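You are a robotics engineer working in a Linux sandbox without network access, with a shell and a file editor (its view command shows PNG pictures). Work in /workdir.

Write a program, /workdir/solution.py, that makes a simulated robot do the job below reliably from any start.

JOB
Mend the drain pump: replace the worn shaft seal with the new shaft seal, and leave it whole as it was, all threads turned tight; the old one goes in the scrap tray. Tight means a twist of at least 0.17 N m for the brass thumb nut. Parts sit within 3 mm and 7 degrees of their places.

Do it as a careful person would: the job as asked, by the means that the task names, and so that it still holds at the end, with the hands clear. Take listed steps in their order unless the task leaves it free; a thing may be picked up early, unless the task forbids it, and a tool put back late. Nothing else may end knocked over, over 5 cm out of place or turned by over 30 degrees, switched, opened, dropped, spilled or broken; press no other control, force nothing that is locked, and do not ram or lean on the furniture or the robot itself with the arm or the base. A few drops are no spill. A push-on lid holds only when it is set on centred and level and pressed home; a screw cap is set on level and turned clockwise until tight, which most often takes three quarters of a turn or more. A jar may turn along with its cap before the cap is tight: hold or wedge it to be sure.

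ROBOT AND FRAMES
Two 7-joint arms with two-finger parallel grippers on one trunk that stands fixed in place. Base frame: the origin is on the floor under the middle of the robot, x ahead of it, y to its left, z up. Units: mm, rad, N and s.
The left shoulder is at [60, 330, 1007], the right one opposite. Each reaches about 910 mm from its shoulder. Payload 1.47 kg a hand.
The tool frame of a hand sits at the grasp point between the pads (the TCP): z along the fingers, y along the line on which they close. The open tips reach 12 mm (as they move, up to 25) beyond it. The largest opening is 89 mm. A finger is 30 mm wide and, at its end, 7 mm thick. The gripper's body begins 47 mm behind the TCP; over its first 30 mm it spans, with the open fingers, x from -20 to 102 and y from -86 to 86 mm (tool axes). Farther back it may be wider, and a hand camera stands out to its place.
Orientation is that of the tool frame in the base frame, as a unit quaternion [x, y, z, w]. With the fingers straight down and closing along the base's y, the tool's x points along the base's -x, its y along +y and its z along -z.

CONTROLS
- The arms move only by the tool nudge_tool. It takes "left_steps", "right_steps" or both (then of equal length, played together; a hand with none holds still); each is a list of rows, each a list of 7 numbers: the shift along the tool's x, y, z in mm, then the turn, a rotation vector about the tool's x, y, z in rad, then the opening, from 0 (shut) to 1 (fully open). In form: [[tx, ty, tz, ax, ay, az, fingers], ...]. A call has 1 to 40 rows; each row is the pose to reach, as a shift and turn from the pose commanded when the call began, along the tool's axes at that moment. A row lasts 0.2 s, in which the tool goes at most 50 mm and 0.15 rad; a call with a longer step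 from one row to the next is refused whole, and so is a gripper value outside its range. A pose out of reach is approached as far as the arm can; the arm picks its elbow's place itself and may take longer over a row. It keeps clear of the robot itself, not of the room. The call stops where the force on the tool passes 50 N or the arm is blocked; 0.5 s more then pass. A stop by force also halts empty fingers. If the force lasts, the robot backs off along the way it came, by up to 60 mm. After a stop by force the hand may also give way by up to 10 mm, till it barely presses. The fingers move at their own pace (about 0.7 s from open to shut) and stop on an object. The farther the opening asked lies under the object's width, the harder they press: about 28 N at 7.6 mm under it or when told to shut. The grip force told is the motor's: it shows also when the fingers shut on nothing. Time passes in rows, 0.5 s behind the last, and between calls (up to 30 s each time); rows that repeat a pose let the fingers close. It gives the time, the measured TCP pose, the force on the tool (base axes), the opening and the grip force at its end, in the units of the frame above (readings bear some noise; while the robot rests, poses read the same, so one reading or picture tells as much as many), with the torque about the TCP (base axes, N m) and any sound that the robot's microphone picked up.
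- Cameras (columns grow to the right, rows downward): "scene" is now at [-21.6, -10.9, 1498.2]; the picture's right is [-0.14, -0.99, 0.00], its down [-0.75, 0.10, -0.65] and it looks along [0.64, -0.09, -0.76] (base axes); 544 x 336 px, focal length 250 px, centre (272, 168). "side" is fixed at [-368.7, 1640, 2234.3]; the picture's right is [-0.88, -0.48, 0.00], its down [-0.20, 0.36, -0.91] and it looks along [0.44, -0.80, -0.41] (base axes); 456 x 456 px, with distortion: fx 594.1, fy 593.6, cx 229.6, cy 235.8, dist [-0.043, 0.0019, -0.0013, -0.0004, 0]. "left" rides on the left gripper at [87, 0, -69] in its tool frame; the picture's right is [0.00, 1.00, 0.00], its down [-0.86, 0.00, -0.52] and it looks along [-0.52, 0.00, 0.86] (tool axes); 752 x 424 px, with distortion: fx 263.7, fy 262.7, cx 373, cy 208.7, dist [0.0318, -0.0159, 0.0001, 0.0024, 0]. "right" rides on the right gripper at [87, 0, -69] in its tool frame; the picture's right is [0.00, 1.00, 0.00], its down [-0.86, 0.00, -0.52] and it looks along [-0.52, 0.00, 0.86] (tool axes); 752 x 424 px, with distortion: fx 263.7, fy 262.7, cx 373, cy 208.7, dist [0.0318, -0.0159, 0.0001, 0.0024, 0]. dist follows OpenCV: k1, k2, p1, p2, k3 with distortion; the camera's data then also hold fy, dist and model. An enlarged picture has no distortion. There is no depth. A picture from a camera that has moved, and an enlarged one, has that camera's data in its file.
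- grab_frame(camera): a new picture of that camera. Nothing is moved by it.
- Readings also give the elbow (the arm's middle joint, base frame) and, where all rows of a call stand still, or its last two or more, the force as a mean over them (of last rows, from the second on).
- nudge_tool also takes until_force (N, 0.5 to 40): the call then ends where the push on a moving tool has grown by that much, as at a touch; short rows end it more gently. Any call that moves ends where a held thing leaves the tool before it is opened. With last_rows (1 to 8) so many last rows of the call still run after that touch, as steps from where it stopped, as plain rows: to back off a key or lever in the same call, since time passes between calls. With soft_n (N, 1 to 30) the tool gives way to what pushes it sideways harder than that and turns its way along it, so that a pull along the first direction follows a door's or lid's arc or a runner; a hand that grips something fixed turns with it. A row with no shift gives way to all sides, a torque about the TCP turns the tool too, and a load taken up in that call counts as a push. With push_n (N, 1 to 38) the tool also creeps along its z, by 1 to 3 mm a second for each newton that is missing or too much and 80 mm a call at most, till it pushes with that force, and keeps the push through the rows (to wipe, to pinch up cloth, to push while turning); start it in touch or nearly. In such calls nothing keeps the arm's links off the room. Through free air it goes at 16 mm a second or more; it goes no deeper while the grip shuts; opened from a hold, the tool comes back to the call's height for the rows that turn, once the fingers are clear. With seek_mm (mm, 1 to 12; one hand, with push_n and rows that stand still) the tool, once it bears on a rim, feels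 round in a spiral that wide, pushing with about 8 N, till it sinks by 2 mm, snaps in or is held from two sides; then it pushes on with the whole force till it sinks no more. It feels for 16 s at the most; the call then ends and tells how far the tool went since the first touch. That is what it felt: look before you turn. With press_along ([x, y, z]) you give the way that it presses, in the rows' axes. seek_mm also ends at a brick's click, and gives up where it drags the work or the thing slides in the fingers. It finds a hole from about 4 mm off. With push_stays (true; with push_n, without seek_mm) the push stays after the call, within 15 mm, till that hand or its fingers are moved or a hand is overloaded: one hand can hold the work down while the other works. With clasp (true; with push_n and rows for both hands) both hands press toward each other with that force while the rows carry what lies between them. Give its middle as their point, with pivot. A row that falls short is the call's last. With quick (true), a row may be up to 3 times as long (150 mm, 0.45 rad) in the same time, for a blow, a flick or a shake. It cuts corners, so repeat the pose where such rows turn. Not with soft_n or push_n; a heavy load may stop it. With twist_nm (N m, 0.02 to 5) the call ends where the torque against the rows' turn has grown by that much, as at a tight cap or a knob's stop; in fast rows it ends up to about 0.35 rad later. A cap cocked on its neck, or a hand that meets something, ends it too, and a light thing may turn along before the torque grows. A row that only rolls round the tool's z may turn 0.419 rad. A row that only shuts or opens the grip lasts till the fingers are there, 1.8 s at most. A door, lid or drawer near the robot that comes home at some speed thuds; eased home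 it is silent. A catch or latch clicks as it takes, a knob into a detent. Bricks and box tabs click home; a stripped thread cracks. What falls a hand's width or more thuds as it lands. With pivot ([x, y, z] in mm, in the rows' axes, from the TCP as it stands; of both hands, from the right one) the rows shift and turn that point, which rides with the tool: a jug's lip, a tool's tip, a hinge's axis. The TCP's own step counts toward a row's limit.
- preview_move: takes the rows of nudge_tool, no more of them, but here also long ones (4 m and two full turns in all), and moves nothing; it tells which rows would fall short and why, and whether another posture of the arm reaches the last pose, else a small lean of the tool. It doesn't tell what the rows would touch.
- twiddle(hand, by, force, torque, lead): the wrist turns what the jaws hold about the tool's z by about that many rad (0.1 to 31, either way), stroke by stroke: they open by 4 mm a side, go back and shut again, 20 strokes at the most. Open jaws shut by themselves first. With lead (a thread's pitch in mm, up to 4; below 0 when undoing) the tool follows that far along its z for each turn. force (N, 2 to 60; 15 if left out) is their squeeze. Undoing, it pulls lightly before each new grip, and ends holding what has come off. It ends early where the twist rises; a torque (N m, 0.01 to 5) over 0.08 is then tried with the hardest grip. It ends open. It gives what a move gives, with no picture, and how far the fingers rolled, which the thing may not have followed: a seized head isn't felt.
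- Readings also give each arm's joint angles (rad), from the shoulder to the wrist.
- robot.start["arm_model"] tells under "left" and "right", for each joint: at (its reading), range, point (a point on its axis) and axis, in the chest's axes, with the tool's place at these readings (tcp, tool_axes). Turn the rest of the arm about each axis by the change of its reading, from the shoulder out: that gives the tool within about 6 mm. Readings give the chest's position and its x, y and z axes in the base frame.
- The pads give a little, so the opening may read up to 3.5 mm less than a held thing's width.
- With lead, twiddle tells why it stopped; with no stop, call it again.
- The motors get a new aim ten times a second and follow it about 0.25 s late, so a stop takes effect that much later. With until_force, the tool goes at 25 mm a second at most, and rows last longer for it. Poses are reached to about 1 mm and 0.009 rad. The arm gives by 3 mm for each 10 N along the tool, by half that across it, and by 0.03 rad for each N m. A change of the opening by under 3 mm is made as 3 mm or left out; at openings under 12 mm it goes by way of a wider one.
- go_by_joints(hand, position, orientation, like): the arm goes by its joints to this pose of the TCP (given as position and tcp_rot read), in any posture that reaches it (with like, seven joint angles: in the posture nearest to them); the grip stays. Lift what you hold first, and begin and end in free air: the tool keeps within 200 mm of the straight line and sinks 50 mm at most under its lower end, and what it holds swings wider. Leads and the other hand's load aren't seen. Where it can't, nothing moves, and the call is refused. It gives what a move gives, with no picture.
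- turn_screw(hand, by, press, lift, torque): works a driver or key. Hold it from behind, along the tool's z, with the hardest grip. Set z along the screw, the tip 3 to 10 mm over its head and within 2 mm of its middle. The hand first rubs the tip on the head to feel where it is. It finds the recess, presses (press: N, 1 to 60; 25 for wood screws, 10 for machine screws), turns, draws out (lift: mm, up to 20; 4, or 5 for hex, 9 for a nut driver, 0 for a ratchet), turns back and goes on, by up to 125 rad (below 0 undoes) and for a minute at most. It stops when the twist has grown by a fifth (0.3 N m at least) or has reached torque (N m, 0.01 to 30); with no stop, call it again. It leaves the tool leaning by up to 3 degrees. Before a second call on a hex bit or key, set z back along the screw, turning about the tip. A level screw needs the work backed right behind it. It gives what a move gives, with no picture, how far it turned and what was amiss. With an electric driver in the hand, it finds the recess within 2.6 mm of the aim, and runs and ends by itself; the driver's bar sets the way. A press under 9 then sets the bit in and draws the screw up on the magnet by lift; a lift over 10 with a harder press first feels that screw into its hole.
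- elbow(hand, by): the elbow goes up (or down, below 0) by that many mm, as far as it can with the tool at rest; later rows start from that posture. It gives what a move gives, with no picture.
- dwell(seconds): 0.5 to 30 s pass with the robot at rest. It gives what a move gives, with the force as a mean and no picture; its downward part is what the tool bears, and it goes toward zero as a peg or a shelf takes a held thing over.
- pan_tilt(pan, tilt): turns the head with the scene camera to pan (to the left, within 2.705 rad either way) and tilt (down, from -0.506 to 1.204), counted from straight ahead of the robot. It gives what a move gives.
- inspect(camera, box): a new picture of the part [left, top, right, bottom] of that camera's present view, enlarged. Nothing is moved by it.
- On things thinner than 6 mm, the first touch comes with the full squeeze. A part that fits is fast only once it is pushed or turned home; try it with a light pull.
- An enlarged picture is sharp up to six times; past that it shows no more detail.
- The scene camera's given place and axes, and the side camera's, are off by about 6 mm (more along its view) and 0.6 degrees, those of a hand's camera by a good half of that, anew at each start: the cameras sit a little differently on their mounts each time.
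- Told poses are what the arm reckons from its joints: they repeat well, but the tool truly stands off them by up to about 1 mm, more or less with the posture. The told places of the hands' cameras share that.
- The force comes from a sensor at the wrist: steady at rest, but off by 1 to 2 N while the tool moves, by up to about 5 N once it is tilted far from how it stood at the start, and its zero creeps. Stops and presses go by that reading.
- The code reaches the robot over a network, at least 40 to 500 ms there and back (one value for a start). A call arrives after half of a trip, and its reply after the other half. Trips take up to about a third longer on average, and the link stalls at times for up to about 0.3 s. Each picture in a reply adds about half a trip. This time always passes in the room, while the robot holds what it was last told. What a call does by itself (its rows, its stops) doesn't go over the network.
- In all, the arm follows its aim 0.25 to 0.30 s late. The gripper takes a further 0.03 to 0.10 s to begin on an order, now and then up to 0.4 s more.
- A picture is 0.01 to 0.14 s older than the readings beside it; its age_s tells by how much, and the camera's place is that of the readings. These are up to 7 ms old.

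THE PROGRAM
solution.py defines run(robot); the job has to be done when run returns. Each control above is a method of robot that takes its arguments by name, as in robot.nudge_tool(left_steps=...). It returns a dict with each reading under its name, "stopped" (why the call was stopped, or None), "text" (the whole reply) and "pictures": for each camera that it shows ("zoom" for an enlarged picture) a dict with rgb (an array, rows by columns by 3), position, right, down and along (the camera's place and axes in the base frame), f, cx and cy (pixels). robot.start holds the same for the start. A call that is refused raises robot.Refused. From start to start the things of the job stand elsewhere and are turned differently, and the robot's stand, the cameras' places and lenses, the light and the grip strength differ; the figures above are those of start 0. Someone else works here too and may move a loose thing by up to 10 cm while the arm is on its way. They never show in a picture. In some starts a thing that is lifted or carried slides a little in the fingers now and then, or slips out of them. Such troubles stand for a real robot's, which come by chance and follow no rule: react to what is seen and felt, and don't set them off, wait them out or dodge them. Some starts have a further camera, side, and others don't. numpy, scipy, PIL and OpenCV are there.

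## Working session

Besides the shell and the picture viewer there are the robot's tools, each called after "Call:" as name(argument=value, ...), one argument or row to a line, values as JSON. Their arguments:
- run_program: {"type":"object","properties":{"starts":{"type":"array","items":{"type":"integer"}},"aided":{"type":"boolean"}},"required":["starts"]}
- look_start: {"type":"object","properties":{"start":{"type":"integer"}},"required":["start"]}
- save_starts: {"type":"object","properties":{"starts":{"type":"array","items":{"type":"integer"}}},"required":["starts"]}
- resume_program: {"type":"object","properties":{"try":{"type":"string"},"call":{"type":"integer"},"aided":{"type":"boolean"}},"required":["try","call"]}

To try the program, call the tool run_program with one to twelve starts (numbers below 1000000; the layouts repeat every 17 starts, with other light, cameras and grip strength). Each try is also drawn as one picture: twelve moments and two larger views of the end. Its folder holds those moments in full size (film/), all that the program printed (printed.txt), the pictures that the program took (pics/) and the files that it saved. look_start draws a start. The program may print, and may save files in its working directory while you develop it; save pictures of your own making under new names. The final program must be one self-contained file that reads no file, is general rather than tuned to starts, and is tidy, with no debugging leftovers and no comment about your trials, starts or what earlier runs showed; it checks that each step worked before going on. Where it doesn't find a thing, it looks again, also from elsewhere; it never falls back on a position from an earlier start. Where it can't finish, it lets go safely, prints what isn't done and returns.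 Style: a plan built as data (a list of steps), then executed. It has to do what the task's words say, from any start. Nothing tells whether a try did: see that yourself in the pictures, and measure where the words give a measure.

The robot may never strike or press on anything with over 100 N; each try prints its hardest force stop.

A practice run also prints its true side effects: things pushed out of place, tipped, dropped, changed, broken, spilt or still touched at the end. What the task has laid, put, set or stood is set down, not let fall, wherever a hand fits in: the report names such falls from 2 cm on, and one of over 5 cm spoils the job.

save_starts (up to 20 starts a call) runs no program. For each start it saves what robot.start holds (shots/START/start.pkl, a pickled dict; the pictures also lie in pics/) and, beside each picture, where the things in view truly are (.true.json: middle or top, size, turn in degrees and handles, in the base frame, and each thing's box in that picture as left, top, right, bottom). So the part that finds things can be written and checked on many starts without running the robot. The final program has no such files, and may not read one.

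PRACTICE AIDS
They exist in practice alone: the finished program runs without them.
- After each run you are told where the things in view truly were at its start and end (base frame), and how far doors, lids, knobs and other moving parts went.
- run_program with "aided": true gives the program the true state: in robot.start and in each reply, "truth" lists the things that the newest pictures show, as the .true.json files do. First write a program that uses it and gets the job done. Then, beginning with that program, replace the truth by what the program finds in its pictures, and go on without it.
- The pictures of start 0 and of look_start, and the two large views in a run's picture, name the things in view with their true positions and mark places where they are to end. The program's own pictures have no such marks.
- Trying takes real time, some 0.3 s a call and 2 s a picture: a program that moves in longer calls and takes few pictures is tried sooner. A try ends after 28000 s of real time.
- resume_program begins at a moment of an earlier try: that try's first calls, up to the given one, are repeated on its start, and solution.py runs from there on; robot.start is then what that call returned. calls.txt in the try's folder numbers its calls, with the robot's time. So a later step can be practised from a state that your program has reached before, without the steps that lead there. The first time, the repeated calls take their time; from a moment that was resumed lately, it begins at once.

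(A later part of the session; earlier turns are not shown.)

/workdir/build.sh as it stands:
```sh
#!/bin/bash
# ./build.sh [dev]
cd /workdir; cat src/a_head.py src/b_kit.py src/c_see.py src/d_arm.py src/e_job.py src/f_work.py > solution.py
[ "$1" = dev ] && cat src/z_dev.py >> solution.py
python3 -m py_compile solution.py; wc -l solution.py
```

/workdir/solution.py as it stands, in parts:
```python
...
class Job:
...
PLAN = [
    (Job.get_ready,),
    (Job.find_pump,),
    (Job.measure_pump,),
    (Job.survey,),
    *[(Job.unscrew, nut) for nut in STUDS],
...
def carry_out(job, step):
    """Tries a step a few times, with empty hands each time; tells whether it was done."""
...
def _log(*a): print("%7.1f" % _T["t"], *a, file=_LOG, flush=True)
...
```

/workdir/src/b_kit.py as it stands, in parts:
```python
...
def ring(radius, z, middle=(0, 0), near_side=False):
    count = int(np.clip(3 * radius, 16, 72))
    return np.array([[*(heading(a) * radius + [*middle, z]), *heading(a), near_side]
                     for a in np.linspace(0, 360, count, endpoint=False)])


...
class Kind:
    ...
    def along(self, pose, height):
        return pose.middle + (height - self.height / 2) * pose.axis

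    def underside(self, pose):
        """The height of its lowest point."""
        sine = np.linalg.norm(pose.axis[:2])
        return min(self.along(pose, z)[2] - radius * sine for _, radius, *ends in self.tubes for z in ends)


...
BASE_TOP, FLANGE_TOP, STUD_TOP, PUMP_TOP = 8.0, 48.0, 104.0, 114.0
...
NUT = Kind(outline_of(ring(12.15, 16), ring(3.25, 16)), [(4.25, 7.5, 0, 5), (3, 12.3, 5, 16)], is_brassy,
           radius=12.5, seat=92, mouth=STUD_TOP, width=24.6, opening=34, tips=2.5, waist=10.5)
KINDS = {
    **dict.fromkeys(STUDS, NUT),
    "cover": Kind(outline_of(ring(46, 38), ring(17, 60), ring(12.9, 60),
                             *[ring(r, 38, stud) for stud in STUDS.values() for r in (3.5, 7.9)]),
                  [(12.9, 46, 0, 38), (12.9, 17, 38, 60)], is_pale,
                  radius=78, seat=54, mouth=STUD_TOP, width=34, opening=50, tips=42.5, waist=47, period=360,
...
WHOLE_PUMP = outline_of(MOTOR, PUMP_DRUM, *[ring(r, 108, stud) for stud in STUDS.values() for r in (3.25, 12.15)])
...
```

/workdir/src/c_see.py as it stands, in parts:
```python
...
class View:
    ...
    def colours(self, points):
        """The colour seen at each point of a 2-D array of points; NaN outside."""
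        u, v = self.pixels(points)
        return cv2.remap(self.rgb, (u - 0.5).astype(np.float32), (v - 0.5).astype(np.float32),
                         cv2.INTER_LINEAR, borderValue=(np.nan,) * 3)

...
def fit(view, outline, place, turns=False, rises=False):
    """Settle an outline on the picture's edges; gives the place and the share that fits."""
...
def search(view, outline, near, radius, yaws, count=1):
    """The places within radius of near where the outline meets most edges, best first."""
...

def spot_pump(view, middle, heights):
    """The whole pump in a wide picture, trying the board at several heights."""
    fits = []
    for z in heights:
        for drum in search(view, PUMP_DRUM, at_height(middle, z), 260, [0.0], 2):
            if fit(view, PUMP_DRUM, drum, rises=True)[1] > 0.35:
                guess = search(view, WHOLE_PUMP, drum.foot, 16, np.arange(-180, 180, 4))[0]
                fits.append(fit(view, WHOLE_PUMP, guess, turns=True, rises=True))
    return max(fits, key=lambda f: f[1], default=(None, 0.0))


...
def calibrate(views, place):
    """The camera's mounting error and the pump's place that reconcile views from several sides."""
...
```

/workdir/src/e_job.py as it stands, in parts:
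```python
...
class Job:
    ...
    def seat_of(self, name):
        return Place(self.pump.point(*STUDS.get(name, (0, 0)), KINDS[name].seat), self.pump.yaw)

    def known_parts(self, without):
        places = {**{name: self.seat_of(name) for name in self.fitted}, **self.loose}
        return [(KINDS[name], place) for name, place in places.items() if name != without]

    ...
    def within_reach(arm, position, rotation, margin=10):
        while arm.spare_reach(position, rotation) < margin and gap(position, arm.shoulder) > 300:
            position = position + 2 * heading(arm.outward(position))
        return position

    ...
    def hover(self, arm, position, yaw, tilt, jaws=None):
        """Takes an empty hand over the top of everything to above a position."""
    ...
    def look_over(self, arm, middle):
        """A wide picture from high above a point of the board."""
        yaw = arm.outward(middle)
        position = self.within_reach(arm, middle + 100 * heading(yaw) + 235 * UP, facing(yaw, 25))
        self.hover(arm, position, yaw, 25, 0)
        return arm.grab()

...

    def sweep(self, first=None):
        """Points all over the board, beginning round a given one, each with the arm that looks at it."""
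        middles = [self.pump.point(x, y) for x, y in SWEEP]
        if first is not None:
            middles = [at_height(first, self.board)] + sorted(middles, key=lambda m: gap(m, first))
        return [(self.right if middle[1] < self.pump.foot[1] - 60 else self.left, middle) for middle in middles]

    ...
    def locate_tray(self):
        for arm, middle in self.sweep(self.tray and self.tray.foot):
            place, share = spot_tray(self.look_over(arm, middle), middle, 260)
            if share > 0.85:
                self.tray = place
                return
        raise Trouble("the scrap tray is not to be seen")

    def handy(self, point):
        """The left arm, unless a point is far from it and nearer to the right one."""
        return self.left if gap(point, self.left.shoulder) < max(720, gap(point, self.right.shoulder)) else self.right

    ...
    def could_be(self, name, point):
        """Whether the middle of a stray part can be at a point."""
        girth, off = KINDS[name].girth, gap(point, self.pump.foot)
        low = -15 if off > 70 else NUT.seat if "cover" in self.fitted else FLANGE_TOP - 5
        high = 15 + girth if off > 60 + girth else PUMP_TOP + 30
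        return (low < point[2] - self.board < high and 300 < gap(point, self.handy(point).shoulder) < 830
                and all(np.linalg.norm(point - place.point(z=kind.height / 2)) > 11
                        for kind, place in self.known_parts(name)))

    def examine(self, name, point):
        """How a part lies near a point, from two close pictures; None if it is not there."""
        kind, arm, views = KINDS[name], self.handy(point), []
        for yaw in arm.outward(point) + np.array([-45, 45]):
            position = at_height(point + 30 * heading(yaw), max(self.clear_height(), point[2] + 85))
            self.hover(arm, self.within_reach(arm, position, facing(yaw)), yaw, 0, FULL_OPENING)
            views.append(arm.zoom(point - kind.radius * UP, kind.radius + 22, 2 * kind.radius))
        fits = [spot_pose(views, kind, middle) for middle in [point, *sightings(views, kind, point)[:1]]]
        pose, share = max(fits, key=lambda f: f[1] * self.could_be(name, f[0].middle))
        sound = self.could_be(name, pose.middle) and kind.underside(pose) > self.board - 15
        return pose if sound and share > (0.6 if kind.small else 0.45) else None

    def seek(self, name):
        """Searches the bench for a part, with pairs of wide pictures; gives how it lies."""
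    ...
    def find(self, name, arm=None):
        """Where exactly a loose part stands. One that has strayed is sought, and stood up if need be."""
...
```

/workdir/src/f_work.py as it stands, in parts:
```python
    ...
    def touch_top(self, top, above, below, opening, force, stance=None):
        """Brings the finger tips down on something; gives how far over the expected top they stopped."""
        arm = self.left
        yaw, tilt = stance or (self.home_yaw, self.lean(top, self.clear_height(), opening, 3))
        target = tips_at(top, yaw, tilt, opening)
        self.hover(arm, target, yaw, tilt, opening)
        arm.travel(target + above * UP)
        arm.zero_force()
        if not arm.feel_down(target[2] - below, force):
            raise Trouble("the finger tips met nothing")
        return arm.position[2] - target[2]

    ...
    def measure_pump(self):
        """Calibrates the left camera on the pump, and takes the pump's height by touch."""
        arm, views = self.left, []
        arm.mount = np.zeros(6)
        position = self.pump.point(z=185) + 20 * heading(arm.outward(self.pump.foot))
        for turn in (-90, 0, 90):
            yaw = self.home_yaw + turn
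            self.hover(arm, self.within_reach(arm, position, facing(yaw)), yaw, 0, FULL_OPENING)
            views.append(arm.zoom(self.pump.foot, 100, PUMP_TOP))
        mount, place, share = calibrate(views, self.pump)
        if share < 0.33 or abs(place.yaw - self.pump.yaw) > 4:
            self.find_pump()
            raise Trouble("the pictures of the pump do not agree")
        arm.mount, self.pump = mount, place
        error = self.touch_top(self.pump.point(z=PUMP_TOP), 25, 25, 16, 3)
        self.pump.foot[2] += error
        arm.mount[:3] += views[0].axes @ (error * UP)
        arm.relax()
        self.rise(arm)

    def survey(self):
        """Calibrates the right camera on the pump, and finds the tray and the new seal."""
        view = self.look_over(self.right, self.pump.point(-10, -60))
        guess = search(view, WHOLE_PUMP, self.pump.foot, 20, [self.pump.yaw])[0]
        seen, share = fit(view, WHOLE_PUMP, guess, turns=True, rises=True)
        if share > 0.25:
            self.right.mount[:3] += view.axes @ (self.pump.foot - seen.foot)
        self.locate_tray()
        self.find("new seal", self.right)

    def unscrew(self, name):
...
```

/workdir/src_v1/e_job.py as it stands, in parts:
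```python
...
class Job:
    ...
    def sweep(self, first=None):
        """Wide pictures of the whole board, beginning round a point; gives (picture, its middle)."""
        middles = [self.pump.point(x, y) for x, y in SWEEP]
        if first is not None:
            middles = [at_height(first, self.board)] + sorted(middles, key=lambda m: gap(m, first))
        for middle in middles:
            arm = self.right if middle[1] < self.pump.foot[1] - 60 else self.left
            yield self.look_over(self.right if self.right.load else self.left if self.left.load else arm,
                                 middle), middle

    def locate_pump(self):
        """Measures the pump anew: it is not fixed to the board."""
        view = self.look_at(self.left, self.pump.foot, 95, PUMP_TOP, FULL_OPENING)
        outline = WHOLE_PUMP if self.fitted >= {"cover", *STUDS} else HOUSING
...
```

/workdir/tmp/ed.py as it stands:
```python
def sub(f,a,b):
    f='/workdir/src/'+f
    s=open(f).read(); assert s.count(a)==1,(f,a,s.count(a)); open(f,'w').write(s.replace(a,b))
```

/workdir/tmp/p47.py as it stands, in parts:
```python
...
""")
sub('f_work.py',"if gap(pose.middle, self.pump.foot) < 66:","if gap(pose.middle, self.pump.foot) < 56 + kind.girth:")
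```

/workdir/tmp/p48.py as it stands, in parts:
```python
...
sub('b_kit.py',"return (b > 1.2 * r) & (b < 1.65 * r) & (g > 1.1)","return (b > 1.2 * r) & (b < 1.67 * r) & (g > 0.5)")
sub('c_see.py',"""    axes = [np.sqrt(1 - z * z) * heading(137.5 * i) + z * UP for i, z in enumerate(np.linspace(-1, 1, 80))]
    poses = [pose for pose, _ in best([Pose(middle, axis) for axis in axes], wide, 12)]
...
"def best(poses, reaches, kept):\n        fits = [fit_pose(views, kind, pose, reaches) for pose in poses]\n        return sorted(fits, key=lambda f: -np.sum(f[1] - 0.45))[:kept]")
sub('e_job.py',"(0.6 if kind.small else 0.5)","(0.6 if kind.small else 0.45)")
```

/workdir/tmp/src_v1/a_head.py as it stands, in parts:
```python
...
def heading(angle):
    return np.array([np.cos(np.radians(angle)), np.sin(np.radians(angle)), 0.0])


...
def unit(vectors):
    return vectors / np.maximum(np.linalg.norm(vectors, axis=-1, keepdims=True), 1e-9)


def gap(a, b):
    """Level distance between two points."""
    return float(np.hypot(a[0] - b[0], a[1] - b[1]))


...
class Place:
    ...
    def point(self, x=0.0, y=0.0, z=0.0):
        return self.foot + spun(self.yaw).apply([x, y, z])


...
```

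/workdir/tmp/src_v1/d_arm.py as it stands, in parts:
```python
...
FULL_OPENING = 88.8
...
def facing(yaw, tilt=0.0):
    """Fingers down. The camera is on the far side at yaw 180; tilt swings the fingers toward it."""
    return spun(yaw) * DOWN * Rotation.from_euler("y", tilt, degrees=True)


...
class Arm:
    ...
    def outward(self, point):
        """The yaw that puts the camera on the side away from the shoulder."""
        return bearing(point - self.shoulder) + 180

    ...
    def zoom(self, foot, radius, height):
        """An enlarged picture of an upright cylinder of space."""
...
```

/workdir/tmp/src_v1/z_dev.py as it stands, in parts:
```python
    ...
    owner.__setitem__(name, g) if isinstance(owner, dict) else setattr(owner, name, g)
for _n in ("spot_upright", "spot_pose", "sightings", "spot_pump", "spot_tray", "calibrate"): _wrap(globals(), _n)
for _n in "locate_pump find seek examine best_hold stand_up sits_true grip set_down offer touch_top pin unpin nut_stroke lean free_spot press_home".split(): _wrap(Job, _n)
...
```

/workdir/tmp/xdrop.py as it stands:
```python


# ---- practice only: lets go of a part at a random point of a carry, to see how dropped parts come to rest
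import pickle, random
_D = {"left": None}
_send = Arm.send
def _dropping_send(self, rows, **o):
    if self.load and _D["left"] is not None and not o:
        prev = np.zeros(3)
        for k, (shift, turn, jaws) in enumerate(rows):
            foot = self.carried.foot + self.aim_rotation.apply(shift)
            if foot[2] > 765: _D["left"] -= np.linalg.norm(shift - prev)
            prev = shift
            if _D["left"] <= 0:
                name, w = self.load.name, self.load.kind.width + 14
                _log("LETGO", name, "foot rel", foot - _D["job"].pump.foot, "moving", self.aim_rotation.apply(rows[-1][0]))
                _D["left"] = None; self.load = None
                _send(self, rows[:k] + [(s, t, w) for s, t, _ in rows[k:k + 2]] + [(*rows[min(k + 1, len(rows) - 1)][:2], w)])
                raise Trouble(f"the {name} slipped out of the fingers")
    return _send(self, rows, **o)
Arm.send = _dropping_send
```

```bash
cd /workdir/tmp && cp -r ../src src_v2pre && cat > p49.py <<'EOF'
from ed import sub
sub('f_work.py','''        arm, views = self.left, []
        arm.mount = np.zeros(6)
        position = self.pump.point(z=185) + 20 * heading(arm.outward(self.pump.foot))
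        for turn in (-90, 0, 90):
            yaw = self.home_yaw + turn
            self.hover(arm, self.within_reach(arm, position, facing(yaw)), yaw, 0, FULL_OPENING)
            views.append(arm.zoom(self.pump.foot, 100, PUMP_TOP))
        mount, place, share''','''        arm = self.left
        views = self.look_round_pump(arm, self.home_yaw)
        mount, place, share''')
sub('f_work.py','''        view = self.look_over(self.right, self.pump.point(-10, -60))
        guess = search(view, WHOLE_PUMP, self.pump.foot, 20, [self.pump.yaw])[0]
        seen, share = fit(view, WHOLE_PUMP, guess, turns=True, rises=True)
        if share > 0.25:
            self.right.mount[:3] += view.axes @ (self.pump.foot - seen.foot)
        self.locate_tray()
        self.find("new seal", self.right)
''','''        arm = self.right
        mount, _, share = calibrate(self.look_round_pump(arm, arm.outward(self.pump.foot)), self.pump)
        if share > 0.25:
            arm.mount = mount
        self.locate_tray()
        self.find("new seal", arm)
''')
sub('e_job.py','''    def sweep(self, first=None):''','''    def look_round_pump(self, arm, middle_yaw):
        """Enlarged pictures of the pump from three sides, to calibrate a hand's camera on."""
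        arm.mount, views = np.zeros(6), []
        position = self.pump.point(z=185) + 20 * heading(arm.outward(self.pump.foot))
        for yaw in middle_yaw + np.array([-90, 0, 90]):
            self.hover(arm, self.within_reach(arm, position, facing(yaw)), yaw, 0, FULL_OPENING)
            views.append(arm.zoom(self.pump.foot, 100, PUMP_TOP))
        return views

    def sweep(self, first=None):''')
sub('e_job.py','''        girth, off = KINDS[name].girth, gap(point, self.pump.foot)
        low = -15 if off > 70 else NUT.seat if "cover" in self.fitted else FLANGE_TOP - 5
        high = 15 + girth if off > 60 + girth else PUMP_TOP + 30
        return (low < point[2] - self.board < high and 300 < gap(point, self.handy(point).shoulder) < 830
                and all(np.linalg.norm(point - place.point(z=kind.height / 2)) > 11
                        for kind, place in self.known_parts(name)))
''','''        kind, off = KINDS[name], gap(point, self.pump.foot)
        low = -15 if off > 70 else NUT.seat if "cover" in self.fitted else FLANGE_TOP - 5
        high = 15 + kind.girth if off > 60 + kind.girth else PUMP_TOP + 30
        taken = any(np.linalg.norm(point - place.point(z=other.height / 2)) < 11
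                    for other, place in self.known_parts(name))
        return (low < point[2] - self.board < high and 300 < gap(point, self.handy(point).shoulder) < 830
                and (not taken or np.linalg.norm(point - self.seat_of(name).point(z=kind.height / 2)) < 11))
''')
sub('e_job.py','''        sound = self.could_be(name, pose.middle) and kind.underside(pose) > self.board - 15
        return pose if sound and share > (0.6 if kind.small else 0.45) else None
''','''        sound = self.could_be(name, pose.middle) and kind.underside(pose) > self.board - 15
        least = 0.7 if colour_share(views, kind, pose) < 0.65 else 0.62 if kind.small else 0.45
        return pose if sound and share > least else None
''')
sub('c_see.py','''def spot_pump(view, middle, heights):''','''def colour_share(views, kind, pose):
    """How much of a part at a pose shows the colour of its kind."""
    side = unit(np.cross(pose.axis, views[0].origin - pose.middle))
    spread = ring(1, 0)[:, :2] @ [side, np.cross(side, pose.axis)]
    body = np.array([kind.along(pose, z) + (0.35 * bore + 0.65 * radius) * spread
                     for bore, radius, low, high in kind.tubes for z in np.linspace(low, high, 5)[1:-1]])
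    return float(np.mean([kind.colour(*np.moveaxis(view.colours(body) / view.wood, 2, 0)) for view in views]))


def spot_pump(view, middle, heights):''')
EOF
python3 p49.py && cd .. && sed -i 's/"spot_upright", "spot_pose", "sightings"/"spot_upright", "spot_pose", "colour_share", "sightings"/' src/z_dev.py && cat tmp/mock.py | head -80; cat tmp/xd3.py
```

```text
import sys,pickle,json,os,time
import numpy as np
from scipy.spatial.transform import Rotation as R
start=int(sys.argv[1]); os.makedirs(f'/workdir/tmp/mock/{start}',exist_ok=True); os.chdir(f'/workdir/tmp/mock/{start}')
G={}; exec(compile(open('/workdir/solution.py').read(),'/workdir/solution.py','exec'),G); globals().update({k:v for k,v in G.items() if not k.startswith('__') and k!='run'})
S=pickle.load(open(f'/workdir/shots/{start}/start.pkl','rb'))
th={}
for c in ('scene','left','right','side'):
    p=f'/workdir/shots/{start}/pics/000_{c}.true.json'
    if os.path.exists(p):
        for t in json.load(open(p))['things']:
            if 'centre' in t: th.setdefault(t['name'],t)
if 'scrap tray' not in th: th['scrap tray']={'centre':[710,-265],'yaw':0}
P=Place(np.array([*th['back plate']['centre'][:2],740.]),0.)
T=Place(np.array([*th['scrap tray']['centre'][:2],740.]),th['scrap tray']['yaw'])
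W={n:Place(P.point(*STUDS.get(n,(0,0)),k.seat),0.) for n,k in KINDS.items()}
W['new seal']=Place(np.array([*th['new shaft seal']['centre'][:2],740.]),0.)
for n in STUDS: W[n].thread=92.
SLIP=[int(a) for a in sys.argv[2:]]
class Refused(Exception): pass
class Rob:
    Refused=Refused
    def __init__(s):
        s.start=S; s.t=0; s.n=0; s.H={}; s.lifts=0
        for h in('left','right'):
            s.H[h]=dict(aim=np.array(S[h+'_position'],float),p=np.array(S[h+'_position'],float),r=R.from_quat(S[h+'_tcp_rot']),w=88.8,held=None,F=np.zeros(3),roll=0.,sh=np.add(S['chest position'],S['arm_model'][h]['point'][0]),tz=0)
    def yaw(s,H): return bearing(H['r'].apply([0,1,0]))-90
    def rep(s,stopped=None,text=''):
        d=dict(stopped=stopped,text=text,time=s.t); d['chest position']=S['chest position']
        for h,H in s.H.items():
            d.update({h+'_position':H['p'].round(1).tolist(),h+'_tcp_rot':H['r'].as_quat().tolist(),h+'_contact_force':H['F'].tolist(),h+'_ft_torque':[0,0,H['tz']],h+'_grip_width':H['w'],h+'_finger_force':0,
                      h+'_joint angles':[0]*6+[np.radians(H['roll'])*(1 if h=='left' else -1)]})
        return d
    def go_by_joints(s,hand,position,orientation,like):
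        H=s.H[hand]; H['aim']=np.array(position); H['p']=H['aim'].copy(); H['r']=R.from_quat(orientation); H['roll']=wrap(s.yaw(H)-bearing(H['aim']-H['sh'])-180); s.t+=5; return s.rep()
    def elbow(s,hand,by): return s.rep()
    def pic(s,h):
        H=s.H[h]; ax=H['r'].apply([[0,1,0],[-.856,0,-.517],[-.517,0,.856]])
        return {**S['pictures'][h],'position':H['p']+H['r'].apply([87,0,-69]),'right':ax[0],'down':ax[1],'along':ax[2]}
    def grab_frame(s,camera): s.t+=.5; return {**s.rep(),'pictures':{camera:s.pic(camera)}}
    def inspect(s,camera,box):
        assert 0<=box[0]<box[2]<=752 and 0<=box[1]<box[3]<=424,box
        s.t+=.5; return {'text':'','stopped':None,'pictures':{'zoom':s.pic(camera)}}
    def support(s,n,foot):
        if n in STUDS:
            for k,st in STUDS.items():
                if gap(foot,P.point(*st))<3: return 740+getattr(W[n],'thread',97.7)
        elif gap(foot,P.foot)<3: return 740+KINDS[n].seat
        if gap(foot,T.foot)<45: return 744
        return 740
    def nudge_tool(s,left_steps=None,right_steps=None,until_force=None,twist_nm=None,quick=False):
        h='left' if left_steps else 'right'; rows=np.array(left_steps or right_steps); H=s.H[h]; s.n+=1
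        assert 1<=len(rows)<=40,len(rows)
        if twist_nm is not None: assert .02<=twist_nm<=5
        prev=np.zeros(7); k=3 if quick else 1
        for r in rows:
            d=(R.from_rotvec(prev[3:6]).inv()*R.from_rotvec(r[3:6])).as_rotvec(); pure=np.abs(d[:2]).max()<1e-6 and np.linalg.norm(r[:3]-prev[:3])<1e-6
            assert np.linalg.norm(r[:3]-prev[:3])<=50*k and np.linalg.norm(d)<=max(.15*k,.419*pure)+1e-6 and 0<=r[6]<=1,(prev,r)
            prev=r
        a0,r0=H['aim'],H['r']; stopped=None; text=''
        for r in rows:
            s.t+=.2; y0=s.yaw(H); o0=bearing(H['aim']-H['sh'])
            H['aim']=a0+r0.apply(r[:3]); H['r']=r0*R.from_rotvec(r[3:6]); dy=wrap(s.yaw(H)-y0); H['roll']+=dy-wrap(bearing(H['aim']-H['sh'])-o0)
            if abs(H['roll'])>172: print('ROLL',h,H['roll'],'call',G['_T']['n'])
            along=H['r'].apply(UP); wr=H['aim']-247*along-H['sh']
            if 648.8-np.hypot(wr@along,np.linalg.norm(np.cross(wr,along))-76)<-1: print('REACH',h,H['aim'],'call',G['_T']['n'])
            w=r[6]*88.8; H['p']=H['aim'].copy(); H['F']=np.zeros(3); n=H['held']
            if n and w>KINDS[n].width+1:
                sp=s.support(n,W[n].foot)
                if W[n].foot[2]-sp>3: print('DROP',n,W[n].foot[2]-sp)
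                W[n].foot[2]=sp; H['held']=n=None
            if n:
                foot=H['p']+H['r'].apply(H['rel']); W[n].yaw+=dy
                if n in STUDS and any(gap(foot,P.point(*st))<3 for st in STUDS.values()) and W[n].foot[2]<740+98:
                    t0=getattr(W[n],'thread',97.7); t=t0+dy/360; H['tz']=0
                    if t<92: t=92; H['tz']=0.3; stopped='the torque grew' if twist_nm else None
                    W[n].thread=min(t,97.7)
                    if t<97.7:
                        e=740+t-foot[2]; H['p'][2]+=e; foot[2]+=e; H['F'][2]=1.4*e
                e=s.support(n,foot)-foot[2]

TN = {"cover": "pump cover", "cap": "impeller cap", "impeller": "impeller", "back plate": "back plate", "worn seal": "worn shaft seal", "new seal": "new shaft seal"}
_call2 = Arm.call
def _tcall(self, control, **k):
    r = _call2(self, control, **k)
    if control == "grab_frame":
        for t in r.get("truth", []):
            if "centre" in t: _D.setdefault("truth", {})[t["name"]] = t
    return r
Arm.call = _tcall
_seek = Job.seek
def _noted_seek(self, name):
    _D["truth"] = {}; pose = None
    try: pose = _seek(self, name); return pose
    finally:
        t = _D["truth"].get(TN.get(name))
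        _log("SOUGHT", name, *(("rel", np.array(t["centre"]) - self.pump.foot, "tilt", t.get("tilt")) if t else ("no truth",)),
             *(("err", pose.middle - t["centre"] if t else "", "lean %.0f to %.0f" % (pose.lean, bearing(pose.axis))) if pose else ("MISSED",)))
Job.seek = _noted_seek
ATTEMPTS = 2
def run(robot):
    job = Job(robot); _D["job"] = job; arm = job.left
    rnd = random.Random(int(sum(robot.start["left_position"]) * 10) + 2)
    for s in PLAN[:7]:
        if not carry_out(job, s): return
    def dropped(job, name):
        kind = KINDS[name]; seat = job.seat_of(name)
        tilt = job.lean(seat.foot, job.clear_height(kind), kind.width)
        job.pick(arm, name, tilt)
        yaw = job.home_yaw + (wrap(job.pump.yaw - arm.load.yaw - job.home_yaw, kind.period) if kind.period else 0)
        job.carry(arm, seat.foot, yaw)
        way = job.pump.point(*PARKING.get(name, (-135, -60))) - seat.foot
        way = unit(at_height(way, 0)) * rnd.uniform(125, 200)
        _D["left"] = rnd.uniform(*SPAN.get(name, (1, 70 + kind.girth)))
        try: arm.travel(arm.aim + way); _D["left"] = None; job.park(arm)
        except Trouble as e: _log("DROPPED", e)
        _D["left"] = None
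    def tidy(job, name): job.pick(arm, name); job.park(arm)
    for name, count in COUNTS:
        if not carry_out(job, (Job.take_off, name)): return
        job.unpin()
        for k in range(count):
            ok = carry_out(job, (dropped, name)) and carry_out(job, (Job.find, name))
            print(name, k, ok, _T["t"])
            if not ok:
                t = _D["truth"].get(TN[name])
                if t and gap(t["centre"], job.pump.foot) < 130 or name == "cover": return
                if t: job.loose[name] = Place(at_height(np.array(t["centre"]), job.board))
                break
        else:
            if count: attempt(job, tidy, name)
SPAN = {"cover": (40, 70)}
COUNTS = (("cover", 1), ("cap", 0), ("impeller", 2), ("back plate", 4), ("worn seal", 1))
```

```bash
cd /workdir && ./build.sh dev && for s in 0 2 6 9 13; do python3 tmp/mock.py $s 2>&1 | tail -4; done; cat > tmp/xs.py <<'EOF'

def run(robot):
    job = Job(robot); _D["job"] = job
    for s in PLAN[:4]:
        if not carry_out(job, s): return
    t = _D["truth"].get("new shaft seal")
    _log("FINAL err", job.loose["new seal"].foot - t["centre"], "mounts", job.left.mount, job.right.mount)
EOF
cat tmp/xdrop.py tmp/xd3.py tmp/xs.py >> solution.py; python3 -m py_compile solution.py
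```

```text
1729 solution.py
The right nut stands up to a twist of 0.30 N m.
The far nut stands up to a twist of 0.30 N m.
The pump is mended.
0 sim 1458 s nudges 781 calls 893 cpu 4 off: {} worn-tray [-0. -0.  4.]
The right nut stands up to a twist of 0.30 N m.
The far nut stands up to a twist of 0.30 N m.
The pump is mended.
2 sim 1545 s nudges 863 calls 975 cpu 4 off: {} worn-tray [-0.  0.  4.]
The right nut stands up to a twist of 0.30 N m.
The far nut stands up to a twist of 0.30 N m.
The pump is mended.
6 sim 1384 s nudges 720 calls 832 cpu 4 off: {} worn-tray [-0.  0.  4.]
The right nut stands up to a twist of 0.30 N m.
The far nut stands up to a twist of 0.30 N m.
The pump is mended.
9 sim 1486 s nudges 811 calls 921 cpu 3 off: {} worn-tray [-0. -0.  4.]
The right nut stands up to a twist of 0.30 N m.
The far nut stands up to a twist of 0.30 N m.
The pump is mended.
13 sim 1482 s nudges 809 calls 921 cpu 3 off: {} worn-tray [ 0. -0.  4.]
```

Call:
run_program(
  starts=[15,17,12,5,2,6,8,0,28,3,9,13],
  aided=true,
)

```text
start 15: the program ran to its end; ended at 78 s after 50 calls; force stops 0; side effects: none; picture: runs/031_start15/film.png
truly, at the start (base frame, mm): new shaft seal middle [599.0, -188.0, 748.0], turned 72.0 degrees; back plate middle [715.0, 80.0, 798.0], turned -90.0 degrees; pump cover middle [711.0, 80.0, 824.0], turned -90.0 degrees; brass thumb nut middle [770.0, 80.0, 840.0], turned -90.0 degrees; brass thumb nut middle [692.0, 130.0, 840.0], turned -90.0 degrees; brass thumb nut middle [692.0, 30.0, 840.0], turned -90.0 degrees; scrap tray top [704.0, -113.0, 744.0], turned 83.0 degrees; scrap tray middle [704.0, -113.0, 752.0], turned 83.0 degrees; pump kit board middle [670.0, 80.0, 735.0], turned -90.0 degrees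; pump motor middle [715.0, 80.0, 792.0], turned -90.0 degrees
truly, at the end (base frame, mm): new shaft seal middle [599.0, -188.0, 748.0], turned 72.0 degrees; back plate middle [715.0, 80.0, 798.0], turned -90.0 degrees; pump cover middle [711.0, 80.0, 824.0], turned -90.0 degrees; impeller cap middle [715.0, 80.0, 835.0], turned -90.0 degrees; brass thumb nut middle [770.0, 80.0, 840.0], turned -90.0 degrees; brass thumb nut middle [692.0, 130.0, 840.0], turned -90.0 degrees; brass thumb nut middle [692.0, 30.0, 840.0], turned -90.0 degrees; scrap tray top [704.0, -113.0, 744.0], turned 83.0 degrees; scrap tray middle [704.0, -113.0, 752.0], turned 83.0 degrees; pump kit board middle [670.0, 80.0, 735.0], turned -90.0 degrees; pump motor middle [715.0, 80.0, 792.0], turned -90.0 degrees

start 17: the program ran to its end; ended at 94 s after 51 calls; force stops 0; side effects: none; picture: runs/031_start17/film.png
truly, at the start (base frame, mm): new shaft seal middle [709.0, -82.0, 748.0], turned -113.0 degrees; back plate middle [665.0, 30.0, 798.0], turned -90.0 degrees; pump cover middle [661.0, 30.0, 824.0], turned -90.0 degrees; brass thumb nut middle [720.0, 30.0, 840.0], turned -90.0 degrees; brass thumb nut middle [642.0, 80.0, 840.0], turned -90.0 degrees; brass thumb nut middle [642.0, -20.0, 840.0], turned -90.0 degrees; scrap tray top [519.0, -139.0, 744.0], turned -40.0 degrees; scrap tray middle [519.0, -139.0, 752.0], turned -40.0 degrees; pump kit board middle [620.0, 30.0, 735.0], turned -90.0 degrees; pump motor middle [665.0, 30.0, 792.0], turned -90.0 degrees
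truly, at the end (base frame, mm): new shaft seal middle [709.0, -82.0, 748.0], turned -113.0 degrees; back plate middle [665.0, 30.0, 798.0], turned -90.0 degrees; pump cover middle [661.0, 30.0, 824.0], turned -90.0 degrees; impeller cap middle [665.0, 30.0, 835.0], turned -90.0 degrees; brass thumb nut middle [720.0, 30.0, 840.0], turned -90.0 degrees; brass thumb nut middle [642.0, 80.0, 840.0], turned -90.0 degrees; brass thumb nut middle [642.0, -20.0, 840.0], turned -90.0 degrees; scrap tray top [519.0, -139.0, 744.0], turned -40.0 degrees; pump motor middle [665.0, 30.0, 792.0], turned -90.0 degrees; scrap tray middle [519.0, -139.0, 752.0], turned -40.0 degrees; pump kit board middle [620.0, 30.0, 735.0], turned -90.0 degrees; leaflet middle [927.0, 98.0, 863.0], turned -91.0 degrees

start 12: the program ran to its end; ended at 83 s after 54 calls; force stops 0; side effects: none; picture: runs/031_start12/film.png
truly, at the start (base frame, mm): new shaft seal middle [545.0, -184.0, 748.0], turned 42.0 degrees; back plate middle [665.0, 30.0, 798.0], turned -90.0 degrees; pump cover middle [661.0, 30.0, 824.0], turned -90.0 degrees; brass thumb nut middle [720.0, 30.0, 840.0], turned -90.0 degrees; brass thumb nut middle [642.0, 80.0, 840.0], turned -90.0 degrees; brass thumb nut middle [642.0, -20.0, 840.0], turned -90.0 degrees; scrap tray top [710.0, -215.0, 744.0], turned -90.0 degrees; pump kit board middle [620.0, 30.0, 735.0], turned -90.0 degrees; pump motor middle [665.0, 30.0, 792.0], turned -90.0 degrees; scrap tray middle [710.0, -215.0, 752.0], turned -90.0 degrees
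truly, at the end (base frame, mm): new shaft seal middle [545.0, -184.0, 748.0], turned 42.0 degrees; back plate middle [665.0, 30.0, 798.0], turned -90.0 degrees; pump cover middle [661.0, 30.0, 824.0], turned -90.0 degrees; brass thumb nut middle [720.0, 30.0, 840.0], turned -90.0 degrees; brass thumb nut middle [642.0, 80.0, 840.0], turned -90.0 degrees; brass thumb nut middle [642.0, -20.0, 840.0], turned -90.0 degrees; scrap tray top [710.0, -215.0, 744.0], turned -90.0 degrees; scrap tray middle [710.0, -215.0, 752.0], turned -90.0 degrees; pump kit board middle [620.0, 30.0, 735.0], turned -90.0 degrees; pump motor middle [665.0, 30.0, 792.0], turned -90.0 degrees

start 5: the program ran to its end; ended at 86 s after 62 calls; force stops 0; side effects: none; picture: runs/031_start5/film.png
truly, at the start (base frame, mm): new shaft seal middle [475.0, -71.0, 748.0], turned -133.0 degrees; back plate middle [665.0, 130.0, 798.0], turned -90.0 degrees; pump cover middle [661.0, 130.0, 824.0], turned -90.0 degrees; brass thumb nut middle [720.0, 130.0, 840.0], turned -90.0 degrees; brass thumb nut middle [642.0, 180.0, 840.0], turned -90.0 degrees; brass thumb nut middle [642.0, 80.0, 840.0], turned -90.0 degrees; scrap tray top [646.0, -65.0, 744.0], turned -74.0 degrees; pump kit board middle [620.0, 130.0, 735.0], turned -90.0 degrees; pump motor middle [665.0, 130.0, 792.0], turned -90.0 degrees; scrap tray middle [646.0, -65.0, 752.0], turned -74.0 degrees
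truly, at the end (base frame, mm): new shaft seal middle [475.0, -71.0, 748.0], turned -133.0 degrees; pump cover middle [661.0, 130.0, 824.0], turned -90.0 degrees; brass thumb nut middle [720.0, 130.0, 840.0], turned -90.0 degrees; brass thumb nut middle [642.0, 180.0, 840.0], turned -90.0 degrees; brass thumb nut middle [642.0, 80.0, 840.0], turned -90.0 degrees; scrap tray top [646.0, -65.0, 744.0], turned -74.0 degrees; scrap tray middle [646.0, -65.0, 752.0], turned -74.0 degrees; pump kit board middle [620.0, 130.0, 735.0], turned -90.0 degrees; pump motor middle [665.0, 130.0, 792.0], turned -90.0 degrees

start 2: the program ran to its end; ended at 73 s after 53 calls; force stops 0; side effects: none; picture: runs/031_start2/film.png
truly, at the start (base frame, mm): new shaft seal middle [577.0, -270.0, 748.0], turned -101.0 degrees; back plate middle [665.0, -20.0, 798.0], turned -90.0 degrees; pump cover middle [660.0, -20.0, 824.0], turned -90.0 degrees; brass thumb nut middle [720.0, -20.0, 840.0], turned -90.0 degrees; brass thumb nut middle [642.0, 30.0, 840.0], turned -90.0 degrees; brass thumb nut middle [642.0, -70.0, 840.0], turned -90.0 degrees; scrap tray top [710.0, -265.0, 744.0], turned -90.0 degrees; pump kit board middle [620.0, -20.0, 735.0], turned -90.0 degrees; pump motor middle [665.0, -20.0, 792.0], turned -90.0 degrees
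truly, at the end (base frame, mm): new shaft seal middle [577.0, -270.0, 748.0], turned -101.0 degrees; back plate middle [665.0, -20.0, 798.0], turned -90.0 degrees; pump cover middle [661.0, -20.0, 824.0], turned -90.0 degrees; impeller cap middle [665.0, -20.0, 835.0], turned -90.0 degrees; brass thumb nut middle [720.0, -20.0, 840.0], turned -90.0 degrees; brass thumb nut middle [642.0, 30.0, 840.0], turned -90.0 degrees; brass thumb nut middle [642.0, -70.0, 840.0], turned -90.0 degrees; scrap tray top [710.0, -265.0, 744.0], turned -90.0 degrees; scrap tray middle [710.0, -265.0, 752.0], turned -90.0 degrees; pump kit board middle [620.0, -20.0, 735.0], turned -90.0 degrees; pump motor middle [665.0, -20.0, 792.0], turned -90.0 degrees

start 6: the program ran to its end; ended at 123 s after 69 calls; force stops 0; side effects: none; picture: runs/031_start6/film.png
truly, at the start (base frame, mm): new shaft seal middle [430.0, -271.0, 748.0], turned -57.0 degrees; back plate middle [615.0, -20.0, 798.0], turned -90.0 degrees; pump cover middle [610.0, -20.0, 824.0], turned -90.0 degrees; brass thumb nut middle [670.0, -20.0, 840.0], turned -90.0 degrees; brass thumb nut middle [592.0, 30.0, 840.0], turned -90.0 degrees; brass thumb nut middle [592.0, -70.0, 840.0], turned -90.0 degrees; scrap tray top [555.0, -178.0, 744.0], turned -90.0 degrees; scrap tray middle [555.0, -178.0, 752.0], turned -90.0 degrees; pump kit board middle [570.0, -20.0, 735.0], turned -90.0 degrees; pump motor middle [615.0, -20.0, 792.0], turned -90.0 degrees
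truly, at the end (base frame, mm): new shaft seal middle [430.0, -271.0, 748.0], turned -57.0 degrees; pump cover middle [611.0, -20.0, 824.0], turned -90.0 degrees; brass thumb nut middle [670.0, -20.0, 840.0], turned -90.0 degrees; brass thumb nut middle [592.0, 30.0, 840.0], turned -90.0 degrees; brass thumb nut middle [592.0, -70.0, 840.0], turned -90.0 degrees; scrap tray top [555.0, -178.0, 744.0], turned -90.0 degrees; scrap tray middle [555.0, -178.0, 752.0], turned -90.0 degrees; pump kit board middle [570.0, -20.0, 735.0], turned -90.0 degrees; pump motor middle [615.0, -20.0, 792.0], turned -90.0 degrees

start 8: the program ran to its end; ended at 77 s after 55 calls; force stops 0; side effects: none; picture: runs/031_start8/film.png
truly, at the start (base frame, mm): new shaft seal middle [557.0, -3.0, 748.0], turned 0.0 degrees; back plate middle [665.0, 130.0, 798.0], turned -90.0 degrees; pump cover middle [661.0, 130.0, 824.0], turned -90.0 degrees; brass thumb nut middle [720.0, 130.0, 840.0], turned -90.0 degrees; brass thumb nut middle [642.0, 180.0, 840.0], turned -90.0 degrees; brass thumb nut middle [642.0, 80.0, 840.0], turned -90.0 degrees; scrap tray top [605.0, -106.0, 744.0], turned -166.0 degrees; scrap tray middle [605.0, -106.0, 752.0], turned -166.0 degrees; pump kit board middle [620.0, 130.0, 735.0], turned -90.0 degrees; pump motor middle [665.0, 130.0, 792.0], turned -90.0 degrees
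truly, at the end (base frame, mm): new shaft seal middle [557.0, -3.0, 748.0], turned 0.0 degrees; pump cover middle [661.0, 130.0, 824.0], turned -90.0 degrees; brass thumb nut middle [720.0, 130.0, 840.0], turned -90.0 degrees; brass thumb nut middle [642.0, 180.0, 840.0], turned -90.0 degrees; brass thumb nut middle [642.0, 80.0, 840.0], turned -90.0 degrees; scrap tray top [605.0, -106.0, 744.0], turned -166.0 degrees; scrap tray middle [605.0, -106.0, 752.0], turned -166.0 degrees; pump kit board middle [620.0, 130.0, 735.0], turned -90.0 degrees; pump motor middle [665.0, 130.0, 792.0], turned -90.0 degrees

start 0: the program ran to its end; ended at 69 s after 54 calls; force stops 0; side effects: none; picture: runs/031_start0/film.png
truly, at the start (base frame, mm): new shaft seal middle [709.0, -82.0, 748.0], turned -113.0 degrees; back plate middle [665.0, 30.0, 798.0], turned -90.0 degrees; pump cover middle [661.0, 30.0, 824.0], turned -90.0 degrees; brass thumb nut middle [720.0, 30.0, 840.0], turned -90.0 degrees; brass thumb nut middle [642.0, 80.0, 840.0], turned -90.0 degrees; brass thumb nut middle [642.0, -20.0, 840.0], turned -90.0 degrees; scrap tray top [519.0, -139.0, 744.0], turned -40.0 degrees; scrap tray middle [519.0, -139.0, 752.0], turned -40.0 degrees; pump kit board middle [620.0, 30.0, 735.0], turned -90.0 degrees; pump motor middle [665.0, 30.0, 792.0], turned -90.0 degrees
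truly, at the end (base frame, mm): new shaft seal middle [709.0, -82.0, 748.0], turned -113.0 degrees; back plate middle [665.0, 30.0, 798.0], turned -90.0 degrees; pump cover middle [661.0, 30.0, 824.0], turned -90.0 degrees; impeller cap middle [665.0, 30.0, 835.0], turned -90.0 degrees; brass thumb nut middle [720.0, 30.0, 840.0], turned -90.0 degrees; brass thumb nut middle [642.0, 80.0, 840.0], turned -90.0 degrees; brass thumb nut middle [642.0, -20.0, 840.0], turned -90.0 degrees; scrap tray top [519.0, -139.0, 744.0], turned -40.0 degrees; pump motor middle [665.0, 30.0, 792.0], turned -90.0 degrees; scrap tray middle [519.0, -139.0, 752.0], turned -40.0 degrees; pump kit board middle [620.0, 30.0, 735.0], turned -90.0 degrees; leaflet middle [927.0, 98.0, 863.0], turned -91.0 degrees

start 28: the program ran to its end; ended at 97 s after 54 calls; force stops 0; side effects: none; picture: runs/031_start28/film.png
truly, at the start (base frame, mm): new shaft seal middle [606.0, 23.0, 748.0], turned 91.0 degrees; back plate middle [665.0, 180.0, 798.0], turned -90.0 degrees; pump cover middle [661.0, 180.0, 824.0], turned -90.0 degrees; brass thumb nut middle [720.0, 180.0, 840.0], turned -90.0 degrees; brass thumb nut middle [642.0, 230.0, 840.0], turned -90.0 degrees; brass thumb nut middle [642.0, 130.0, 840.0], turned -90.0 degrees; scrap tray top [710.0, -65.0, 744.0], turned -90.0 degrees; pump kit board middle [620.0, 180.0, 735.0], turned -90.0 degrees; pump motor middle [665.0, 180.0, 792.0], turned -90.0 degrees; scrap tray middle [710.0, -65.0, 752.0], turned -90.0 degrees
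truly, at the end (base frame, mm): new shaft seal middle [606.0, 23.0, 748.0], turned 91.0 degrees; back plate middle [665.0, 180.0, 798.0], turned -90.0 degrees; pump cover middle [661.0, 180.0, 824.0], turned -90.0 degrees; brass thumb nut middle [720.0, 180.0, 840.0], turned -90.0 degrees; brass thumb nut middle [642.0, 230.0, 840.0], turned -90.0 degrees; brass thumb nut middle [642.0, 130.0, 840.0], turned -90.0 degrees; scrap tray top [710.0, -65.0, 744.0], turned -90.0 degrees; scrap tray middle [710.0, -65.0, 752.0], turned -90.0 degrees; pump kit board middle [620.0, 180.0, 735.0], turned -90.0 degrees; pump motor middle [665.0, 180.0, 792.0], turned -90.0 degrees; leaflet middle [940.0, 153.0, 863.0], turned -89.0 degrees

start 3: the program ran to its end; ended at 81 s after 54 calls; force stops 0; side effects: none; picture: runs/031_start3/film.png
truly, at the start (base frame, mm): new shaft seal middle [471.0, 67.0, 748.0], turned 169.0 degrees; back plate middle [615.0, 180.0, 798.0], turned -90.0 degrees; pump cover middle [611.0, 180.0, 824.0], turned -90.0 degrees; brass thumb nut middle [670.0, 180.0, 840.0], turned -90.0 degrees; brass thumb nut middle [592.0, 230.0, 840.0], turned -90.0 degrees; brass thumb nut middle [592.0, 130.0, 840.0], turned -90.0 degrees; scrap tray top [597.0, -23.0, 744.0], turned 10.0 degrees; scrap tray middle [597.0, -23.0, 752.0], turned 10.0 degrees; pump motor middle [615.0, 180.0, 792.0], turned -90.0 degrees; pump kit board middle [570.0, 180.0, 735.0], turned -90.0 degrees
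truly, at the end (base frame, mm): new shaft seal middle [471.0, 67.0, 748.0], turned 169.0 degrees; pump cover middle [611.0, 180.0, 824.0], turned -90.0 degrees; brass thumb nut middle [592.0, 230.0, 840.0], turned -90.0 degrees; scrap tray top [597.0, -23.0, 744.0], turned 10.0 degrees; scrap tray middle [597.0, -23.0, 752.0], turned 10.0 degrees; pump kit board middle [570.0, 180.0, 735.0], turned -90.0 degrees; pump motor middle [615.0, 180.0, 792.0], turned -90.0 degrees

start 9: the program ran to its end; ended at 81 s after 56 calls; force stops 0; side effects: none; picture: runs/031_start9/film.png
truly, at the start (base frame, mm): new shaft seal middle [571.0, 19.0, 748.0], turned 105.0 degrees; back plate middle [715.0, 80.0, 798.0], turned -90.0 degrees; pump cover middle [711.0, 80.0, 824.0], turned -90.0 degrees; brass thumb nut middle [770.0, 80.0, 840.0], turned -90.0 degrees; brass thumb nut middle [692.0, 130.0, 840.0], turned -90.0 degrees; brass thumb nut middle [692.0, 30.0, 840.0], turned -90.0 degrees; scrap tray top [710.0, -113.0, 744.0], turned 63.0 degrees; scrap tray middle [710.0, -113.0, 752.0], turned 63.0 degrees; pump kit board middle [670.0, 80.0, 735.0], turned -90.0 degrees
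truly, at the end (base frame, mm): new shaft seal middle [571.0, 19.0, 748.0], turned 105.0 degrees; pump cover middle [711.0, 80.0, 824.0], turned -90.0 degrees; scrap tray top [710.0, -113.0, 744.0], turned 63.0 degrees; pump kit board middle [670.0, 80.0, 735.0], turned -90.0 degrees; pump motor middle [715.0, 80.0, 792.0], turned -90.0 degrees; scrap tray middle [710.0, -113.0, 752.0], turned 63.0 degrees

start 13: the program ran to its end; ended at 82 s after 53 calls; force stops 0; side effects: none; picture: runs/031_start13/film.png
truly, at the start (base frame, mm): new shaft seal middle [728.0, 6.0, 748.0], turned -95.0 degrees; back plate middle [715.0, 130.0, 798.0], turned -90.0 degrees; pump cover middle [711.0, 130.0, 824.0], turned -90.0 degrees; brass thumb nut middle [770.0, 130.0, 840.0], turned -90.0 degrees; brass thumb nut middle [692.0, 180.0, 840.0], turned -90.0 degrees; brass thumb nut middle [692.0, 80.0, 840.0], turned -90.0 degrees; scrap tray top [625.0, -92.0, 744.0], turned -96.0 degrees; scrap tray middle [625.0, -92.0, 752.0], turned -96.0 degrees; pump kit board middle [670.0, 130.0, 735.0], turned -90.0 degrees
truly, at the end (base frame, mm): new shaft seal middle [728.0, 6.0, 748.0], turned -95.0 degrees; back plate middle [715.0, 130.0, 798.0], turned -90.0 degrees; pump cover middle [711.0, 130.0, 824.0], turned -90.0 degrees; impeller cap middle [715.0, 130.0, 835.0], turned -90.0 degrees; brass thumb nut middle [770.0, 130.0, 840.0], turned -90.0 degrees; brass thumb nut middle [692.0, 180.0, 840.0], turned -90.0 degrees; brass thumb nut middle [692.0, 80.0, 840.0], turned -90.0 degrees; scrap tray top [625.0, -92.0, 744.0], turned -96.0 degrees; scrap tray middle [625.0, -92.0, 752.0], turned -96.0 degrees; pump motor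 middle [715.0, 130.0, 792.0], turned -90.0 degrees; pump kit board middle [670.0, 130.0, 735.0], turned -90.0 degrees; leaflet middle [958.0, 46.0, 863.0], turned -89.0 degrees
```

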